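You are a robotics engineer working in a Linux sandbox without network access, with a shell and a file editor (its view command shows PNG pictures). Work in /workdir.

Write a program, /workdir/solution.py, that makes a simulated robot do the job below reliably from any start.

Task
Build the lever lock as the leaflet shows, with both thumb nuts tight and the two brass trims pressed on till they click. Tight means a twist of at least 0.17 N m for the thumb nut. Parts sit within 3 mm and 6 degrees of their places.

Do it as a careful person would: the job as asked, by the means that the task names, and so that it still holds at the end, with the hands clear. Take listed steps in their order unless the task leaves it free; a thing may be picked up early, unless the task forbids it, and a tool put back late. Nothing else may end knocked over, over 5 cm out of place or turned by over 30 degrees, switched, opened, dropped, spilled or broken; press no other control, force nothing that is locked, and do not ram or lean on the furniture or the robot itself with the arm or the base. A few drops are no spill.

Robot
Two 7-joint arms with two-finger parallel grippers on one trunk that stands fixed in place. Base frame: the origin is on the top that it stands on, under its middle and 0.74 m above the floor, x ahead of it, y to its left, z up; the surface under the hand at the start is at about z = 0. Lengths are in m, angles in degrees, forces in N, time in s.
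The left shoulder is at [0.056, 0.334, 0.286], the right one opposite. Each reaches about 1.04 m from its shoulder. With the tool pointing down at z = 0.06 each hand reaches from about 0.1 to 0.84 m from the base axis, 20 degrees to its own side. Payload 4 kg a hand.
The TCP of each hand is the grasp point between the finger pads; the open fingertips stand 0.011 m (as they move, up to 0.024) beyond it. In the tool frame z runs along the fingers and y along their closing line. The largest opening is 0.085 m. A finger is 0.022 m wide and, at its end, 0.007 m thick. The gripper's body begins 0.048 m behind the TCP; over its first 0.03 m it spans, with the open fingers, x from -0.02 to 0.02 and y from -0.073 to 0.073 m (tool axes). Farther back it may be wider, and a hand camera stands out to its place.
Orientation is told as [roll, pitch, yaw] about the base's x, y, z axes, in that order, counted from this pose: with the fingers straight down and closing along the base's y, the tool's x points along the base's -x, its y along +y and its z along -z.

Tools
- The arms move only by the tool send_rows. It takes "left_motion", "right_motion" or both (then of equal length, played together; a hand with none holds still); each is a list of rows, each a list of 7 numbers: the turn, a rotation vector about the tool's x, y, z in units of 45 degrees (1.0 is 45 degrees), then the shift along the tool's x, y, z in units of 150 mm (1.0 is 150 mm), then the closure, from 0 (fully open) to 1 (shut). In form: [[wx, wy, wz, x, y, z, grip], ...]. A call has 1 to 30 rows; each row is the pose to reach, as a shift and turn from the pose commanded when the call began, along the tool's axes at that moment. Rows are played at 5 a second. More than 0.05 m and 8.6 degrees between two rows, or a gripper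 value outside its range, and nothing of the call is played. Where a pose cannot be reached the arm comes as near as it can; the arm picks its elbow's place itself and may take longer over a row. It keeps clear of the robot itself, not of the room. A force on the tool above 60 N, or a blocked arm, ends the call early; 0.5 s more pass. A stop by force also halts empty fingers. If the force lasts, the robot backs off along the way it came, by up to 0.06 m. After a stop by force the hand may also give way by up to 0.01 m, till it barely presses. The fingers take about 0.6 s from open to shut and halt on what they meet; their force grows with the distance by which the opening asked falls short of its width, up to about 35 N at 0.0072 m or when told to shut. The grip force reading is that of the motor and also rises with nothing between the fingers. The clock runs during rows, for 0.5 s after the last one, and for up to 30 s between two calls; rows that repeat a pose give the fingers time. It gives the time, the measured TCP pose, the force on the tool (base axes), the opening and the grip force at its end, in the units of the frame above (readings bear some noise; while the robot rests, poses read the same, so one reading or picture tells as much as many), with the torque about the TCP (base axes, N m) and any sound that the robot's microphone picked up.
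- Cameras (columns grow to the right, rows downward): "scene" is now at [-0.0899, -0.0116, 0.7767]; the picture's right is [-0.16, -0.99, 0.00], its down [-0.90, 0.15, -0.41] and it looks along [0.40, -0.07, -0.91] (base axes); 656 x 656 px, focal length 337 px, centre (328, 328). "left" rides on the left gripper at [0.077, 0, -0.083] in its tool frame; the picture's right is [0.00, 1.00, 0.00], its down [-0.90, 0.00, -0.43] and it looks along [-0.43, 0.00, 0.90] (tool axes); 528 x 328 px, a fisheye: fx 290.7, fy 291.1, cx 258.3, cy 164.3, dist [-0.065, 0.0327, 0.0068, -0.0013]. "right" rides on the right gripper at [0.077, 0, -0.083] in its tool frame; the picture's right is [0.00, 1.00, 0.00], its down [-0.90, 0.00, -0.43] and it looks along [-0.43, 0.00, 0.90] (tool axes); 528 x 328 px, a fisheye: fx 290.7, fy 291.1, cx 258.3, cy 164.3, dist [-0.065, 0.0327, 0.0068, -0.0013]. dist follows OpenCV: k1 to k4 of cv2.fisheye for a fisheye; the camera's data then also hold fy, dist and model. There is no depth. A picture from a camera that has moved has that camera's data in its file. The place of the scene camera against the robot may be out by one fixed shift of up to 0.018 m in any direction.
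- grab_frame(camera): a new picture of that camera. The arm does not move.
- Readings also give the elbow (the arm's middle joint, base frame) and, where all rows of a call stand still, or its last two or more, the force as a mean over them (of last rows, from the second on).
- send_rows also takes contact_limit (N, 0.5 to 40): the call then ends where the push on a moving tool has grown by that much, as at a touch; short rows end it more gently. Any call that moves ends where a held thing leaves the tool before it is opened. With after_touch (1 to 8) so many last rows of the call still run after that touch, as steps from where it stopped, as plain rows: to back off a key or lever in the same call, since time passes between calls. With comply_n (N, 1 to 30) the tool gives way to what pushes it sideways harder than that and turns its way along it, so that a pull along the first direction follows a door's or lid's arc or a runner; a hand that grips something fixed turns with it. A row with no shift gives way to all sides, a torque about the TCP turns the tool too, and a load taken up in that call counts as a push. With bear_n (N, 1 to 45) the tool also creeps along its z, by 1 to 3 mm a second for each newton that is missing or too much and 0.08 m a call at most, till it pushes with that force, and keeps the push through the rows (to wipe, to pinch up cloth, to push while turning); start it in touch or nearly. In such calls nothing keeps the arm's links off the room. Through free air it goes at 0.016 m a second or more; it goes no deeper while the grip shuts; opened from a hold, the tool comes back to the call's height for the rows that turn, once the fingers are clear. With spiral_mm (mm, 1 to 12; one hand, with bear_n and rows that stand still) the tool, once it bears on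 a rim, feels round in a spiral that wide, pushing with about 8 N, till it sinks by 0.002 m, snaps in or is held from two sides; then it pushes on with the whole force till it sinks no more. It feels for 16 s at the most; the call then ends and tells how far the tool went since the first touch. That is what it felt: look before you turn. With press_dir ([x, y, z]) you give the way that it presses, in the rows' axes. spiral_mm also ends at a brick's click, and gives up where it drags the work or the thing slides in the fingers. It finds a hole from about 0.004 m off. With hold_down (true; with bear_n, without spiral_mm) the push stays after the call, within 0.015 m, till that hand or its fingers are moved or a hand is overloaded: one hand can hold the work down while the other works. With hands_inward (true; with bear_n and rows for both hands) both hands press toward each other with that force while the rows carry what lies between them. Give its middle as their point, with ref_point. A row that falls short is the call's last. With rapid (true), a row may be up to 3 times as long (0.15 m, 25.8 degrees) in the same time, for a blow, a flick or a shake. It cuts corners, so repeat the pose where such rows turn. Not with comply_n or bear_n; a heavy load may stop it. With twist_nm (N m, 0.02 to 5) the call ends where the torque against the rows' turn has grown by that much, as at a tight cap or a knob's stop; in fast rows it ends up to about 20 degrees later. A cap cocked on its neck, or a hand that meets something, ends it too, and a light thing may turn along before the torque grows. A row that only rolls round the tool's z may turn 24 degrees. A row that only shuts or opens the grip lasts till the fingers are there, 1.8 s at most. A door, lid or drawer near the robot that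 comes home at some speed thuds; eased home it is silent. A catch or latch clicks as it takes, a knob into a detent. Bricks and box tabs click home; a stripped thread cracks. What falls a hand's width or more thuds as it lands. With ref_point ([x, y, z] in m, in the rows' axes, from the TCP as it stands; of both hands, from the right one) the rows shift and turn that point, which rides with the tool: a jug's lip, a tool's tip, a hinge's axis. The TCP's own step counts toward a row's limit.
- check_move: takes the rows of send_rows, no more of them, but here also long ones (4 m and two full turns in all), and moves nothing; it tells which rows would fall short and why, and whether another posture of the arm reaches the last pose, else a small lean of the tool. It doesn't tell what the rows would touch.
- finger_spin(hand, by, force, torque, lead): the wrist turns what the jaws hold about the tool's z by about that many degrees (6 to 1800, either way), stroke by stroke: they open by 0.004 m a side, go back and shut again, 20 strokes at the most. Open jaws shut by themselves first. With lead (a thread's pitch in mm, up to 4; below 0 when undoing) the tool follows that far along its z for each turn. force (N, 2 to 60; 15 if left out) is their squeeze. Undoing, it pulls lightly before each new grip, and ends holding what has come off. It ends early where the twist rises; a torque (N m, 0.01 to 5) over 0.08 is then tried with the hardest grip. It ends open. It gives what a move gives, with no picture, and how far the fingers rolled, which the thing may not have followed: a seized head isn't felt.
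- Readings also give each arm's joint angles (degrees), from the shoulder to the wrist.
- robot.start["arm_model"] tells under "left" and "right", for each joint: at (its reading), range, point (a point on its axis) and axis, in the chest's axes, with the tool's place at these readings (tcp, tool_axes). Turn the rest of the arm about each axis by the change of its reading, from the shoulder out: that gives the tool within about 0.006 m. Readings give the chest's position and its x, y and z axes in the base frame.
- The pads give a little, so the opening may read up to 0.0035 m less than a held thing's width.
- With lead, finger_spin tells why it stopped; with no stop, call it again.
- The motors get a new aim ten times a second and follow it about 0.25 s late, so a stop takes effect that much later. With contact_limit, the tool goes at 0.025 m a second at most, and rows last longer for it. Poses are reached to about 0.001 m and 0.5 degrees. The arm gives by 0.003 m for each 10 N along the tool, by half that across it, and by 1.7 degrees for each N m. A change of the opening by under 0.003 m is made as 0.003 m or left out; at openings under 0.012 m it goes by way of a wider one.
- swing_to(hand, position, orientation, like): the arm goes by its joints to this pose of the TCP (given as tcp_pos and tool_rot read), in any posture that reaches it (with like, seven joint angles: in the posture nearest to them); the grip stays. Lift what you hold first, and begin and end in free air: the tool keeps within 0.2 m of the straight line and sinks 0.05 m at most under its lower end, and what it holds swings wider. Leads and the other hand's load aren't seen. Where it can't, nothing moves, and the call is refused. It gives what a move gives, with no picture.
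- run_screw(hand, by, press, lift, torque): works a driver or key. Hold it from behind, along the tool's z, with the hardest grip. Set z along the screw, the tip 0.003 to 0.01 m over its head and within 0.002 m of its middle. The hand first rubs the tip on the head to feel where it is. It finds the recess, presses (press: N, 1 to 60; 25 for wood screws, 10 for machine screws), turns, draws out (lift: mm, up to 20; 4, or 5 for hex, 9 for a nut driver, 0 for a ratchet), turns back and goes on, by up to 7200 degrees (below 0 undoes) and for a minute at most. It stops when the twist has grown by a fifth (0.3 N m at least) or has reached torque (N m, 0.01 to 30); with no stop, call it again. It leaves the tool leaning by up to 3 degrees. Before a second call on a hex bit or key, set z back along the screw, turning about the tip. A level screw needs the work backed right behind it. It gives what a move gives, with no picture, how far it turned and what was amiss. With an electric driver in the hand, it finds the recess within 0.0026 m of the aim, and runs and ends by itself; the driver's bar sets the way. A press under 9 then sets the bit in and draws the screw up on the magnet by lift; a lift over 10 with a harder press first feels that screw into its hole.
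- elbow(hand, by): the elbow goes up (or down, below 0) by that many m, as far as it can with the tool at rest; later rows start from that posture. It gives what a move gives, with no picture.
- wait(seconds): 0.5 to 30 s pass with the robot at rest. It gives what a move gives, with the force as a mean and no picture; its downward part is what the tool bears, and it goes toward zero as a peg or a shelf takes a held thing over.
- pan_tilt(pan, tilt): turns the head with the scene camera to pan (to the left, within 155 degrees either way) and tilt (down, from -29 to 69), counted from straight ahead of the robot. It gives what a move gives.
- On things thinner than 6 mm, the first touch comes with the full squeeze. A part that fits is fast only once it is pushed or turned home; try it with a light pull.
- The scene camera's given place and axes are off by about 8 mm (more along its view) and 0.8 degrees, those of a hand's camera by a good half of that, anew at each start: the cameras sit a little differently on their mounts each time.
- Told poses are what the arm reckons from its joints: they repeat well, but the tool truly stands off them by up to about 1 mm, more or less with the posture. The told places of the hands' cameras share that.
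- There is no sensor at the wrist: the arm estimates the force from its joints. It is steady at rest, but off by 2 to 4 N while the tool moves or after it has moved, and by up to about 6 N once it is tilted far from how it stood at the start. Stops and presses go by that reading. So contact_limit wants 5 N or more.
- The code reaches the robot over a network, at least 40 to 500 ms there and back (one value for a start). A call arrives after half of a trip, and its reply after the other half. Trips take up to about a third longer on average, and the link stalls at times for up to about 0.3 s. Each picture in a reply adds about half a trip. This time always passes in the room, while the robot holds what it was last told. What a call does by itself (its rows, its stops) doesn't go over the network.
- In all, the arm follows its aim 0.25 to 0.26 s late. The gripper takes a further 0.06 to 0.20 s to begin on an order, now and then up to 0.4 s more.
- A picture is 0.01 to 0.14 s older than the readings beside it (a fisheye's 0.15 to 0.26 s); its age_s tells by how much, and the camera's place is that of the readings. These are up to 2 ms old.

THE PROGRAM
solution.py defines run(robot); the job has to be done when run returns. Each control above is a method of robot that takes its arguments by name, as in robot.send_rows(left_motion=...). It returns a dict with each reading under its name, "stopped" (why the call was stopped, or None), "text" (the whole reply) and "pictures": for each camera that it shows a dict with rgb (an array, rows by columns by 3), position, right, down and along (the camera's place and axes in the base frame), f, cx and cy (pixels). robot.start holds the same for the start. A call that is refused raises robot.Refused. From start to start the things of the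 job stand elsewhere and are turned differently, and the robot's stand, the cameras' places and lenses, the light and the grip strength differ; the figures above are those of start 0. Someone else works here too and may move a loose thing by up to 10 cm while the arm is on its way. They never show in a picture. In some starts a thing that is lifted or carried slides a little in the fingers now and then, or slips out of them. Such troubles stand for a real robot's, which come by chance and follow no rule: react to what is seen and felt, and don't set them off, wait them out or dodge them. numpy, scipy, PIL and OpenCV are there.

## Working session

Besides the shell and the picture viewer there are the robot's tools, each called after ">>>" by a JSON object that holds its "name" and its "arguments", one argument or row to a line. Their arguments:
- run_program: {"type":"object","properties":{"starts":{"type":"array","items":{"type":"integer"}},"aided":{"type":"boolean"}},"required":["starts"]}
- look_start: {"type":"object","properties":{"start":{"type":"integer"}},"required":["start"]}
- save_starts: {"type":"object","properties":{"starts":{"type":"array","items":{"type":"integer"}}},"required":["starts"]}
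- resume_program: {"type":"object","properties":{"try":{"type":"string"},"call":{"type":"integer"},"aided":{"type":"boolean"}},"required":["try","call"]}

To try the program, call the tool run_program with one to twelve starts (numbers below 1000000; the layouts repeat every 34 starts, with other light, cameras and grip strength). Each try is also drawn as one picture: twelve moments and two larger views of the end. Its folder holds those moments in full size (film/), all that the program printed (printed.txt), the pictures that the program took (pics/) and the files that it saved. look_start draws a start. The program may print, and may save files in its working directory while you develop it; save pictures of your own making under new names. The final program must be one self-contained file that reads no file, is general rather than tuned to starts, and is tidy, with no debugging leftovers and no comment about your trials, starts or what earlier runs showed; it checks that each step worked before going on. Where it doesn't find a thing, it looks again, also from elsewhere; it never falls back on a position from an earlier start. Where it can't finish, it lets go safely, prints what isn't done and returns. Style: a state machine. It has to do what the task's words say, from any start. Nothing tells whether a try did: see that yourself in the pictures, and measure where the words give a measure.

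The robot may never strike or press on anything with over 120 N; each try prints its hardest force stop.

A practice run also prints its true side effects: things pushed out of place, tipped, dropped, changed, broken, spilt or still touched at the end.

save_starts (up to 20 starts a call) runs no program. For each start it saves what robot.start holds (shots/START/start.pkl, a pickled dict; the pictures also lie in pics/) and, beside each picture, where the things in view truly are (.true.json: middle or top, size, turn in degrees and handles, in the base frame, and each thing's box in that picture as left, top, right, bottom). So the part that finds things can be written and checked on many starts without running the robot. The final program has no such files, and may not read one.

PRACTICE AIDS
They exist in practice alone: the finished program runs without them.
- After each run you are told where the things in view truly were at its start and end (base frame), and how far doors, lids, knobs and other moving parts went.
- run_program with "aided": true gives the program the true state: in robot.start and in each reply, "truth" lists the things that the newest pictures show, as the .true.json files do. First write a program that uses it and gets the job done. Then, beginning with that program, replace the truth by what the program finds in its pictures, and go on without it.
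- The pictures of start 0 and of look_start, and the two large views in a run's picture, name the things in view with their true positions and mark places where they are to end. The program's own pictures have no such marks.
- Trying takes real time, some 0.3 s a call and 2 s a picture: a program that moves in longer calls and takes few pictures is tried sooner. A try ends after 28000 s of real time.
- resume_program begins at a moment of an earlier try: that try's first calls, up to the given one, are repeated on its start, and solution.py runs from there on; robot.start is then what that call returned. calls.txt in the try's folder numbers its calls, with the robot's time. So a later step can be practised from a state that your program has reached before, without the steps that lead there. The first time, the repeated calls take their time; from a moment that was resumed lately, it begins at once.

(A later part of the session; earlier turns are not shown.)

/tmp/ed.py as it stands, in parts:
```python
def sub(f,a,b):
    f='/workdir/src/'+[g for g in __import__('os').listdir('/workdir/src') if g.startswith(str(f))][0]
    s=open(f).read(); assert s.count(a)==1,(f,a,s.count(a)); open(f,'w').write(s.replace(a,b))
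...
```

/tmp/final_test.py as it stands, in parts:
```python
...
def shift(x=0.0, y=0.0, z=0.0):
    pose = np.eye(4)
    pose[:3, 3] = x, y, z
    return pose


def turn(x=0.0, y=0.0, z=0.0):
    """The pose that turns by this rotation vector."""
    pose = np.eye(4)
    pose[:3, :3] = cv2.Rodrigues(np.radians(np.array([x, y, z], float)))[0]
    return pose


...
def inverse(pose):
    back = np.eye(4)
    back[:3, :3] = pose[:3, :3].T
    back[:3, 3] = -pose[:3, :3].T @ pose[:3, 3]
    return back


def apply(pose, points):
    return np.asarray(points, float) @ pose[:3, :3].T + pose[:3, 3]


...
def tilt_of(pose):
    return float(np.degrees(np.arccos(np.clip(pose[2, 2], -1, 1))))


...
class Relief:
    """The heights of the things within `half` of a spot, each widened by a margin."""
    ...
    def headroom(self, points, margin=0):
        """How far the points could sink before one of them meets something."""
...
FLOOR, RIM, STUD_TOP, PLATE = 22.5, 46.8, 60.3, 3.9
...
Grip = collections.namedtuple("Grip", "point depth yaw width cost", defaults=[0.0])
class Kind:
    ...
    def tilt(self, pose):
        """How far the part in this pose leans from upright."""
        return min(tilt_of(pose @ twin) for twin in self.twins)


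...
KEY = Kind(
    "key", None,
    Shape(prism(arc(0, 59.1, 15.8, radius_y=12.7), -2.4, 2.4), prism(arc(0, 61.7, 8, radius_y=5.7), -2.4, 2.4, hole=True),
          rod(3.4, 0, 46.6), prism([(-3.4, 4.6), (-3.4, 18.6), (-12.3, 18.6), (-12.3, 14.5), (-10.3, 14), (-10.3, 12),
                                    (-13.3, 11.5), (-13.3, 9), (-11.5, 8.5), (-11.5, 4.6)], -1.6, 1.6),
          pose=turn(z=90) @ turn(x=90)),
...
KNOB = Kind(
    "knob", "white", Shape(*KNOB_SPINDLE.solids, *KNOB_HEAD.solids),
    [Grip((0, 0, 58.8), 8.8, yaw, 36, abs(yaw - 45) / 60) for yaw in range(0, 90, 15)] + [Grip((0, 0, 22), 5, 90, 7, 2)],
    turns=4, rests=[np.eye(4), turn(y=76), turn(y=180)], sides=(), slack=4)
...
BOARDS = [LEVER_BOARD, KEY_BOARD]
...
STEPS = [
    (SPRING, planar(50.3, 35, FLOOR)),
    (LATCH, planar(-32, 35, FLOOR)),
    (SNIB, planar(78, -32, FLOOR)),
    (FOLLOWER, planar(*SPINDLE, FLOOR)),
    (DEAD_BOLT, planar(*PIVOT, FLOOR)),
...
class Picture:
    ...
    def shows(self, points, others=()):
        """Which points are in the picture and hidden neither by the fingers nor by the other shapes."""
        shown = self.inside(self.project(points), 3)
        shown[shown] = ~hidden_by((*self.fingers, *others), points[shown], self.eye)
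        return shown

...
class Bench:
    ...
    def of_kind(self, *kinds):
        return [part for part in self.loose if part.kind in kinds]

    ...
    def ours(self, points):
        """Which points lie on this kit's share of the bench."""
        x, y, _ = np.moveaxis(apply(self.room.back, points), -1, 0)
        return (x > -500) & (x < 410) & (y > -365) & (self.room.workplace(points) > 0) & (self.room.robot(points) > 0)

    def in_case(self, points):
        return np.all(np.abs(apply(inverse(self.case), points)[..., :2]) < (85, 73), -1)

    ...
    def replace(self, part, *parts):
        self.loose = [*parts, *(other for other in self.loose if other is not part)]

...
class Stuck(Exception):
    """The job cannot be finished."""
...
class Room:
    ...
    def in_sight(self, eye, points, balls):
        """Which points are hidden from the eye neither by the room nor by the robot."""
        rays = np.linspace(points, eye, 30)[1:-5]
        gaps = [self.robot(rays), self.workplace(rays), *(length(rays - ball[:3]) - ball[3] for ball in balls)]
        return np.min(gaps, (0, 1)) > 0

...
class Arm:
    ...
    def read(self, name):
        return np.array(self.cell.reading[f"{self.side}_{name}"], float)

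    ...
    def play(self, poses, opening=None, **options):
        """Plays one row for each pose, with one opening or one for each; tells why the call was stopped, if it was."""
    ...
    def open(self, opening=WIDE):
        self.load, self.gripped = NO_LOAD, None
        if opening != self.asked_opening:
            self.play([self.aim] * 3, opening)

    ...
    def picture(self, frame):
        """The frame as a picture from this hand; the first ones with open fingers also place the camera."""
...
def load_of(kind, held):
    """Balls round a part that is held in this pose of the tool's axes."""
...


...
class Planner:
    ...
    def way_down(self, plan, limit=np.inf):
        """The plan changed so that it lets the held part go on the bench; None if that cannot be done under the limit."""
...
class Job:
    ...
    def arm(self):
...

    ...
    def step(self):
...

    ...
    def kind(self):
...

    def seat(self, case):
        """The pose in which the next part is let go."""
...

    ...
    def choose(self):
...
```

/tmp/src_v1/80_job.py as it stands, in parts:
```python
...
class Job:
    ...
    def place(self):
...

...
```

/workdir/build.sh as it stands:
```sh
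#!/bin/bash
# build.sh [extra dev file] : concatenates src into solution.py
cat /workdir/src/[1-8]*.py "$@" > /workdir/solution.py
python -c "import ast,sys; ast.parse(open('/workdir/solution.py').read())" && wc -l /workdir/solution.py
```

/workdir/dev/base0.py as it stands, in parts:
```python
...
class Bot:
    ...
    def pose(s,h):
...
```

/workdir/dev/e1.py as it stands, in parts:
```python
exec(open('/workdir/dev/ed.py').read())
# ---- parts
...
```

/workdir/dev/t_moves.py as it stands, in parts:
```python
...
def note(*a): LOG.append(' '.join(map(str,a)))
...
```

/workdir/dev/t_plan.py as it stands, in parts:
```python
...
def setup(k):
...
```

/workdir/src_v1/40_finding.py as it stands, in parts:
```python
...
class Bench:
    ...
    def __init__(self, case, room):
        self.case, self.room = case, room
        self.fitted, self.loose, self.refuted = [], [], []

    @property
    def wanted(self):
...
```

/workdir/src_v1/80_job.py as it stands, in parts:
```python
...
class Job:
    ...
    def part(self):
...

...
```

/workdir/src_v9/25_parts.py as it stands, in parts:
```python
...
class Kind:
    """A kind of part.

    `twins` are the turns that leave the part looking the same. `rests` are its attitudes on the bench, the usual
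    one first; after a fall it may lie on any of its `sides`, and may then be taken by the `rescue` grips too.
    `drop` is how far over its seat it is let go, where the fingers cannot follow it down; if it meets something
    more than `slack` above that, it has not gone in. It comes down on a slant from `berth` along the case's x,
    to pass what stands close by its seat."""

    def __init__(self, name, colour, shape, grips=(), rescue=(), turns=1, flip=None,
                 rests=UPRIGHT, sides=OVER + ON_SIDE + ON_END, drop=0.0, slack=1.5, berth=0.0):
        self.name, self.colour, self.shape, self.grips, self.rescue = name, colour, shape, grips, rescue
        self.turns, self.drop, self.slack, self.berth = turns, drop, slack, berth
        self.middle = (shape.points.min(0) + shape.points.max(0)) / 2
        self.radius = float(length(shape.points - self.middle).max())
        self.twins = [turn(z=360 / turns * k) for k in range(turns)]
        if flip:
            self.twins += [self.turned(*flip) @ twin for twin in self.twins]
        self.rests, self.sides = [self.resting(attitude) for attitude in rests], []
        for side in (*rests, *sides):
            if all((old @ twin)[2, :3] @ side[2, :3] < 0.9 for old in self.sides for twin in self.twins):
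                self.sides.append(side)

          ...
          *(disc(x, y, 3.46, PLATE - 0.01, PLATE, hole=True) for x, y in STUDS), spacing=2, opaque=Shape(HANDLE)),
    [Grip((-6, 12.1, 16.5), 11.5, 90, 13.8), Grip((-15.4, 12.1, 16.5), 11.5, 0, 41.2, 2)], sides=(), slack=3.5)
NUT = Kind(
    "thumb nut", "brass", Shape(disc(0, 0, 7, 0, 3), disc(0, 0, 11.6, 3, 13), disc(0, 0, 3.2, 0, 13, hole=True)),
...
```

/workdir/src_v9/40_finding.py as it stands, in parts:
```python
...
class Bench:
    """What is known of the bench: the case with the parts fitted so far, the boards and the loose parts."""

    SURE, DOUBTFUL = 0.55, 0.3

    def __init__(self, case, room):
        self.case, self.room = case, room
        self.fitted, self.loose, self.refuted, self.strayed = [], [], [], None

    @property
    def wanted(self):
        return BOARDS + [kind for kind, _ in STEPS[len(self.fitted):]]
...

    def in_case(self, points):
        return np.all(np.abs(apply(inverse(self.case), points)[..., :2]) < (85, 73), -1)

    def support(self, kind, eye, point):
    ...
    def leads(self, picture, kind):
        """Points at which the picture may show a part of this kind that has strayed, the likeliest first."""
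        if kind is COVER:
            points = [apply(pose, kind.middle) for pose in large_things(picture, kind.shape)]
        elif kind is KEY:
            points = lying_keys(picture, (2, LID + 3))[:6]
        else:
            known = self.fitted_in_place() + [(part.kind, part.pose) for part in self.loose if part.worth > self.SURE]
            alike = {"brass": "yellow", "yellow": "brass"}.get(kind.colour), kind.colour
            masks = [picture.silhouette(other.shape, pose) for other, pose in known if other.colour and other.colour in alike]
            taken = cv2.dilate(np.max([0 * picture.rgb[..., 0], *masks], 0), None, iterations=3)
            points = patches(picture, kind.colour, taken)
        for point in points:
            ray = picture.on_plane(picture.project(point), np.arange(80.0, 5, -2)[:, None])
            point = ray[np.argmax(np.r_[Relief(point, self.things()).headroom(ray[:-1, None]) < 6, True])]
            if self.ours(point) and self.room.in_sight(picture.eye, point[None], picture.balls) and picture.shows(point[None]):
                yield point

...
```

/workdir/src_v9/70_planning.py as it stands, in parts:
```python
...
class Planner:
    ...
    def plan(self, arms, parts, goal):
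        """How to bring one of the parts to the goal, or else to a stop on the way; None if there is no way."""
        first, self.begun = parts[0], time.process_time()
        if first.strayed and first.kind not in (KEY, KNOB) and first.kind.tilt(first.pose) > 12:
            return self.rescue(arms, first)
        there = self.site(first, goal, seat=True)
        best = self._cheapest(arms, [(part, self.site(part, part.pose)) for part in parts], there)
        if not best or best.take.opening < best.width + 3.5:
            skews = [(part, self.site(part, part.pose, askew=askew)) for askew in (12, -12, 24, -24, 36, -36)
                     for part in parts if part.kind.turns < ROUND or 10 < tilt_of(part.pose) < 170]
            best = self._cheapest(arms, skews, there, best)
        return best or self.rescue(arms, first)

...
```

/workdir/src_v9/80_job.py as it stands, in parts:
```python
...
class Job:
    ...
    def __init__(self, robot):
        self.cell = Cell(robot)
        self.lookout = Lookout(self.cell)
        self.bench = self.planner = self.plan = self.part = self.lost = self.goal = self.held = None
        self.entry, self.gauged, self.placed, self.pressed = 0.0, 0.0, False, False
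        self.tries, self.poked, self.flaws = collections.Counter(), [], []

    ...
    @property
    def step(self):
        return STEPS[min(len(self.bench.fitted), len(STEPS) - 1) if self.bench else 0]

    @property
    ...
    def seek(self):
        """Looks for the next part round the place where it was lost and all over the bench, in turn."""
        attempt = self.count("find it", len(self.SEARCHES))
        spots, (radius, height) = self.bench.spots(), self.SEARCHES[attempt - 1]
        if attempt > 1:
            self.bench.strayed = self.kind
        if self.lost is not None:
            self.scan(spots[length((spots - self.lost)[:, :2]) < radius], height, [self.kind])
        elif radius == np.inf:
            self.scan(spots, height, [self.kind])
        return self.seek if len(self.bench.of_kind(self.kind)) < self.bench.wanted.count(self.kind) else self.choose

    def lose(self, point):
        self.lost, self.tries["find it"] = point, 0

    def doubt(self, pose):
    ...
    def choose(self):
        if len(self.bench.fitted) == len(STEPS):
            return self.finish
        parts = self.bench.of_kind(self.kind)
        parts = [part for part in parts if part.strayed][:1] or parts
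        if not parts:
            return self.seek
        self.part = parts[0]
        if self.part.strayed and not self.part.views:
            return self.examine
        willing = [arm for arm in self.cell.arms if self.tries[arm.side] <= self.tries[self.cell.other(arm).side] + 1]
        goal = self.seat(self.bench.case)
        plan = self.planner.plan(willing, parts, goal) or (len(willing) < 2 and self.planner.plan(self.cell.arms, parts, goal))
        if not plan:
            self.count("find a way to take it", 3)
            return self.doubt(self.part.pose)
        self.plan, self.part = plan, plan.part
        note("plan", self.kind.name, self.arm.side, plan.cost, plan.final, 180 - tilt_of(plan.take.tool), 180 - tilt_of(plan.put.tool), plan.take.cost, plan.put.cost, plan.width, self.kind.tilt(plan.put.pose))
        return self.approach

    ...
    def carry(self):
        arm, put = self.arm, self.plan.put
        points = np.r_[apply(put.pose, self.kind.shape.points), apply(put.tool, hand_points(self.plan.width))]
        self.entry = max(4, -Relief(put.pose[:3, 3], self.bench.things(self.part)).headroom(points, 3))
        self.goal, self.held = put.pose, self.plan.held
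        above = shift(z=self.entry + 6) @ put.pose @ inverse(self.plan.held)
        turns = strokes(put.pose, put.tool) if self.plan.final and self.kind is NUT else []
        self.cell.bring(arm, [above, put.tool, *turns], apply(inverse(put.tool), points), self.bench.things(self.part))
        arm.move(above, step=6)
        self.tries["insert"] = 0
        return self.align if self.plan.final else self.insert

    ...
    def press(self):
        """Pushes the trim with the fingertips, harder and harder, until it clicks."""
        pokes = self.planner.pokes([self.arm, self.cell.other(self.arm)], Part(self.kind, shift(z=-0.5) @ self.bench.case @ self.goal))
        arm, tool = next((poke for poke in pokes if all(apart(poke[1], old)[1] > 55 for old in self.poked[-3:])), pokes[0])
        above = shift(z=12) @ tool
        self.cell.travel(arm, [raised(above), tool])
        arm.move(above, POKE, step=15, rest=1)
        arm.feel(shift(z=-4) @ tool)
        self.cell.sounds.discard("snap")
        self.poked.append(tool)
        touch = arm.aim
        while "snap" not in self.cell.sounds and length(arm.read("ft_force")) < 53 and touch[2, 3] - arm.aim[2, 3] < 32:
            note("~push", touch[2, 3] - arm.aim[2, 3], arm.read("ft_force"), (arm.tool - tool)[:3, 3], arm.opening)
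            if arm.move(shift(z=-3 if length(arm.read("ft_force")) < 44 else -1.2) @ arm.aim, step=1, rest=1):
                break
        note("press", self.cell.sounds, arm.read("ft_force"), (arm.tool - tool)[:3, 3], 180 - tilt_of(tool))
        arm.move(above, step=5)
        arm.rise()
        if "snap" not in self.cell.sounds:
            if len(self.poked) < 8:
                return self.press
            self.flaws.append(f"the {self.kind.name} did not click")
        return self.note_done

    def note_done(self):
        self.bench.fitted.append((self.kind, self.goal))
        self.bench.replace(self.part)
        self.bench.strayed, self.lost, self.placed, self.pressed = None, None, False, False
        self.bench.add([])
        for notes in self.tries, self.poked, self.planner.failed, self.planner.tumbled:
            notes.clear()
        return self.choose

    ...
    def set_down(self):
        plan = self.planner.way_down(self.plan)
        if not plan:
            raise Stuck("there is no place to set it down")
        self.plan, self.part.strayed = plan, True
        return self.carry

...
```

```bash
cd /workdir && cat dev/ed.py && python - <<'E'
exec(open('/workdir/dev/ed.py').read())
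# entry
sub(25,'''    more than `slack` above that, it has not gone in. It comes down on a slant from `berth` along the case's x,
    to pass what stands close by its seat."""''','''    more than `slack` above that, it has not gone in. It comes down from at least `entry` above, and on a slant
    from `berth` along the case's x, to pass what stands close by its seat."""''')
sub(25,"drop=0.0, slack=1.5, berth=0.0):","drop=0.0, slack=1.5, entry=4.0, berth=0.0):")
sub(25,"self.turns, self.drop, self.slack, self.berth = turns, drop, slack, berth","self.turns, self.drop, self.slack, self.entry, self.berth = turns, drop, slack, entry, berth")
sub(25,"Grip((-15.4, 12.1, 16.5), 11.5, 0, 41.2, 2)], sides=(), slack=3.5)","Grip((-15.4, 12.1, 16.5), 11.5, 0, 41.2, 2)],\n    sides=(), slack=3.5, entry=STUD_TOP - RIM)")
sub(80,"self.entry = max(4, -Relief(","self.entry = max(self.kind.entry, -Relief(")
# errand
sub(80,"self.bench = self.planner = self.plan = self.part = self.lost = self.goal = self.held = None","self.bench = self.planner = self.plan = self.part = self.errand = self.lost = self.goal = self.held = None")
sub(80,'''    def step(self):
        return STEPS[''','''    def step(self):
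        """The leaflet's next step, or that of a part which has to be set aside first."""
        return self.errand or STEPS[''')
sub(80,'''        parts = self.bench.of_kind(self.kind)
        parts = [part for part in parts if part.strayed][:1] or parts
''','''        blocker = not self.placed and self.tries["clear the way"] < 6 and self.bench.in_the_way(*STEPS[len(self.bench.fitted)])
        self.errand = blocker and (blocker.kind, dict(STEPS)[blocker.kind])
        self.tries["clear the way"] += bool(blocker)
        parts = [blocker] if blocker else self.bench.of_kind(self.kind)
        parts = [part for part in parts if part.strayed][:1] or parts
''')
sub(80,"        goal = self.seat(self.bench.case)\n        plan =","        goal = None if blocker else self.seat(self.bench.case)\n        plan =")
sub(70,'''        """How to bring one of the parts to the goal, or else to a stop on the way; None if there is no way."""
        first, self.begun = parts[0], time.process_time()
        if first.strayed and first.kind not in (KEY, KNOB) and first.kind.tilt(first.pose) > 12:''','''        """How to bring one of the parts to the goal or to a stop on the way, or with no goal aside; None if there is no way."""
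        first, self.begun = parts[0], time.process_time()
        if goal is None or (first.strayed and first.kind not in (KEY, KNOB) and first.kind.tilt(first.pose) > 12):''')
sub(40,'''    def in_case(self, points):
        return np.all(np.abs(apply(inverse(self.case), points)[..., :2]) < (85, 73), -1)
''','''    def in_case(self, points, margin=0):
        return np.all(np.abs(apply(inverse(self.case), points)[..., :2]) - margin < (85, 73), -1)

    def in_the_way(self, kind, place):
        """The loose part, if any, that one of this kind would meet as it comes down into its place."""
        points = apply(self.case @ place, kind.shape.points)
        near = [part for part in self.loose if part.kind not in (kind, *BOARDS) and self.in_case(part.points, 15).any()]
        return next((part for part in near if Relief(part.middle, [(part.kind.shape, part.pose)]).headroom(points, 3) < 0), None)
''')
# leads in the case
sub(40,"        self.fitted, self.loose, self.refuted, self.strayed = [], [], [], None\n","        self.fitted, self.loose, self.refuted = [], [], []\n        self.strayed, self.maybe_inside = None, False\n")
sub(40,'''    """What is known of the bench: the case with the parts fitted so far, the boards and the loose parts."""''','''    """What is known of the bench: the case with the parts fitted so far, the boards and the loose parts.

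    A part of the kind that has `strayed` is sought in any attitude, and in the case too if it is `maybe_inside`."""''')
sub(40,'''            if self.ours(point) and self.room.in_sight(picture.eye, point[None], picture.balls) and picture.shows(point[None]):
                yield point''','''            if self.ours(point) and (self.maybe_inside or not self.in_case(point, 6)):
                if self.room.in_sight(picture.eye, point[None], picture.balls) and picture.shows(point[None]):
                    yield point''')
sub(80,'''        self.lost, self.tries["find it"] = point, 0
''','''        self.lost, self.tries["find it"], self.bench.maybe_inside = point, 0, self.bench.in_case(point, 55)
''')
sub(80,'''            self.bench.strayed = self.kind
        if self.lost is not None:''','''            self.bench.strayed = self.kind
        if attempt > 3:
            self.bench.maybe_inside = True
        if self.lost is not None:''')
sub(80,"        self.bench.strayed, self.lost, self.placed, self.pressed = None, None, False, False\n","        self.bench.strayed = self.lost = None\n        self.bench.maybe_inside = self.placed = self.pressed = False\n")
# way back
sub(80,'''        plan = self.planner.way_down(self.plan)
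        if not plan:
            raise Stuck("there is no place to set it down")
        self.plan, self.part.strayed = plan, True
''','''        """Plans to let the held part go at a free spot, or else where it was taken."""
        plan, take = self.plan, self.plan.take
        self.plan = self.planner.way_down(plan) or plan._replace(held=inverse(take.tool) @ take.pose, put=take, final=False)
        self.part.strayed = True
''')
# rub
sub(80,'''        """Pushes the trim with the fingertips, harder and harder, until it clicks."""''','''        """Rubs the trim round with the fingertips so that it finds its recess, and pushes harder and harder until it clicks."""''')
sub(80,'''        touch = arm.aim
''','''        touch = arm.aim
        note("~touch", arm.read("ft_force"), (arm.tool - tool)[:3, 3])
        arm.play([shift(*apply(turn(z=45 * row), (min(row, 24 - row, 8) / 5, 0, -3))) @ touch for row in range(25)])
''')
E
sed -n 1,200p dev/t_plan.py; cat dev/t_moves.py
```

```text
def sub(f,a,b):
    f='/workdir/src/'+[g for g in __import__('os').listdir('/workdir/src') if g.startswith(str(f))][0]
    s=open(f).read(); assert s.count(a)==1,(f,a,s.count(a)); open(f,'w').write(s.replace(a,b))
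def cut(f,a,b,new):
    "replaces from the start of a up to (not including) b"
    f='/workdir/src/'+[g for g in __import__('os').listdir('/workdir/src') if g.startswith(str(f))][0]
    s=open(f).read(); assert s.count(a)==1,(f,a,s.count(a)); i=s.index(a); j=s.index(b,i+1) if b else len(s); open(f,'w').write(s[:i]+new+s[j:])
exec(open('/workdir/dev/tools.py').read())
KINDS={K.name:K for K in [s[0] for s in STEPS]+BOARDS}
class A: pass
def setup(k):
    d=pickle.load(open(f'/workdir/dev/bench/{k}.pkl','rb')); C=d['case']; b=Bench(C,room_of(k,C))
    b.loose=[Part(KINDS[n],T,w) for n,T,w,_ in d['loose']]
    for K,T,t in true_poses(k):
        if K in (SPRING,BARREL,KEY) or (K is KNOB and t<5) or K in LEVERS:
            T=shift(z=-apply(T,K.shape.points)[:,2].min())@T if apply(T,K.shape.points)[:,2].min()<2 else T
            b.loose=[p for p in b.loose if p.kind is not K]+[Part(K,T)]
    s=pickle.load(open(f'/workdir/shots/{k}/start.pkl','rb')); c=A(); c.arms=[]
    for h in ('left','right'):
        a=A(); a.side=h; a.limb=Limb(s['arm_model'][h],np.array(s['chest position'])); c.arms.append(a)
    return c,b
if __name__=='__main__':
  for k in (list(map(int,sys.argv[1:])) if sys.argv[1] not in 'ab' else range('ab'.index(sys.argv[1]),34,2)):
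    c,b=setup(k); P=Planner(b); out=[]; t0=time.time()
    for K,G in STEPS:
        parts=b.of_kind(K)
        if parts:
            p=parts[0]; txt=''; t1=time.time()
            for _ in range(3):
                pl=P.plan(c.arms,parts,b.case@shift(z=K.drop)@G)
                if pl is None: txt+='NONE'; break
                txt+='%s%.0f/%.0f'%(pl.arm.side[0],pl.cost,180-tilt_of(pl.put.tool))
                p=pl.part
                if pl.final: break
                txt+='>'; p.pose=pl.put.pose
            if time.time()-t1>8: txt+='(%.0fs)'%(time.time()-t1)
            if 'NONE' in txt or 's' in txt or '>' in txt or pl.cost>5 or len(sys.argv)<3 and sys.argv[1] not in 'ab': out.append(K.name.replace(' lever','')+':'+txt)
            b.loose.remove(p)
        b.fitted.append((K,G))
    print(k,'%.0fs'%(time.time()-t0),*out,flush=True)
# blind offline run of all motions (fake robot, true poses)
exec(open('/workdir/dev/fake.py').read())
src=open('/workdir/dev/t_plan.py').read(); exec(src[src.index('KINDS='):src.index("if __name__")])
Arm.picture=lambda s,f: Picture(f,s.side,s.tool,s.opening)
class F(Fake):
    def grab_frame(s,camera): return s.r
_c=Cell.call
def call(self,name,**k):
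    r=dict(getattr(self.robot,name)(**k)); r.setdefault('text',''); r['stopped']=None; self.reading=r; return r
Cell.call=call
LOG=[]
def note(*a): LOG.append(' '.join(map(str,a)))
def blind(k,rng,looks=True):
    _,b=setup(k); rob=F(k); cell=Cell(rob); cell.room=b.room; job=Job.__new__(Job); job.cell=cell; job.bench=b; job.planner=Planner(b)
    job.lookout=Lookout(cell); job.tries=collections.Counter(); job.lost=None; out=[]; t0=time.time(); hops=[]
    for K,G in STEPS:
        parts=b.of_kind(K)
        try:
          for _ in range(3 if parts else 0):
            LOG.clear(); st='look'
            if looks:
                sp=b.spots(); c=sp[rng.integers(len(sp))]
                try: job.lookout.look(sp[length(sp-c)<130],rng.choice([130,190,240]),sight=400)
                except NoWay as e: out.append(f'look {apply(inverse(b.case),c).round()} {e}')
            job.choose(); pl=job.plan; arm=job.arm; st='approach'
            hover,op=job.hover(pl.take.tool,45,pl.take.opening)
            cell.travel(arm,[raised(hover),hover,pl.take.tool]); arm.move(pl.take.tool,step=25)
            arm.load=load_of(K,pl.held); arm.move(shift(z=20)@arm.aim); st='carry'; n=len(rob.log)
            job.carry(); hops.append(len(rob.log)-n)
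            if 'high carry' in LOG: out.append(f'{K.name}: high')
            arm.move(pl.put.tool,step=25); arm.load=NO_LOAD; arm.move(shift(z=45)@arm.aim)
            pl.part.pose=pl.put.pose
            if pl.final: break
        except (Trouble,Stuck) as e:
            out.append(f'{K.name}: {st} {e}')
            for a in cell.arms: a.load=NO_LOAD
        if parts: b.loose.remove(job.part if job.part in b.loose else parts[0])
        b.fitted.append((K,G))
    print(k,'%.0fs'%(time.time()-t0),'hops',np.mean(hops).round(1),max(hops),'|',' | '.join(out),flush=True)
if __name__=='__main__':
  for k in (list(map(int,sys.argv[1:])) if sys.argv[1] not in 'ab' else range('ab'.index(sys.argv[1]),34,2)):
    blind(k,np.random.default_rng(k))
```

```bash
cd /workdir && python - <<'E'
s=open('dev/t_moves.py').read()
s=s.replace("job.lost=None; out=[]","job.lost=None; job.errand=None; job.placed=False; out=[]")
s=s.replace("job.choose(); pl=job.plan;","job.choose(); pl=job.plan; out+=['ASIDE %s for %s'%(job.kind.name,K.name)]*bool(job.errand);")
s=s.replace("arm.load=load_of(K,pl.held)","arm.load=load_of(job.kind,pl.held)").replace("for _ in range(3 if parts else 0)","for _ in range(4 if parts else 0)")
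open('dev/t_moves.py','w').write(s)
E
cat > dev/t_block.py <<'E'
exec(open('/workdir/dev/tools.py').read())
src=open('/workdir/dev/t_plan.py').read(); exec(src[src.index('KINDS='):src.index("if __name__")])
for k in range(34):
    c,b=setup(k); P=Planner(b); out=[]
    for K,G in STEPS:
        pts=apply(b.case@G,K.shape.points)
        for p in b.loose:
            if p.kind is not K and p.kind not in BOARDS and b.in_case(p.points,25).any():
                m=next((m for m in (0,1,2,3,4,6,8,10) if Relief(p.middle,[(p.kind.shape,p.pose)]).headroom(pts,m)<0),None)
                if m is not None: out.append(f'{p.kind.name} near {K.name} margin {m}')
        bl=b.in_the_way(K,G)
        if bl:
            t=time.time(); pl=P.plan(c.arms,[bl],None)
            out.append(f'BLOCK {bl.kind.name}: '+(f'{pl.arm.side} cost {pl.cost:.1f} slant {180-tilt_of(pl.take.tool):.0f}/{180-tilt_of(pl.put.tool):.0f} tilt {tilt_of(pl.put.pose):.0f} z {pl.put.pose[2,3]:.1f} to {pl.put.pose[:2,3]} {time.time()-t:.0f}s' if pl else 'NONE'))
        ps=b.of_kind(K)
        if ps: b.loose.remove(ps[0])
        b.fitted.append((K,G))
    if out: print(k,out,flush=True)
E
OMP_NUM_THREADS=1 python dev/t_block.py; OMP_NUM_THREADS=1 python dev/t_moves.py 11
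```

```text
11 ['knob near snib margin 6', 'knob near clear plate margin 0', 'BLOCK knob: left cost 0.8 slant 0/0 tilt 0 z 0.0 to [ 132.95 -160.16] 5s']
11 28s hops 7.9 16 | ASIDE knob for clear plate
```

```bash
cd /workdir && python dev/final.py /tmp/final_test.py && ./build.sh dev/r_dev.py && cp -r src src_v10
```

```text
undefined: set()
unused: []
unread attrs: []
2837 lines; longest 145 over 130: 12 over 120: 80
2972 /workdir/solution.py
```

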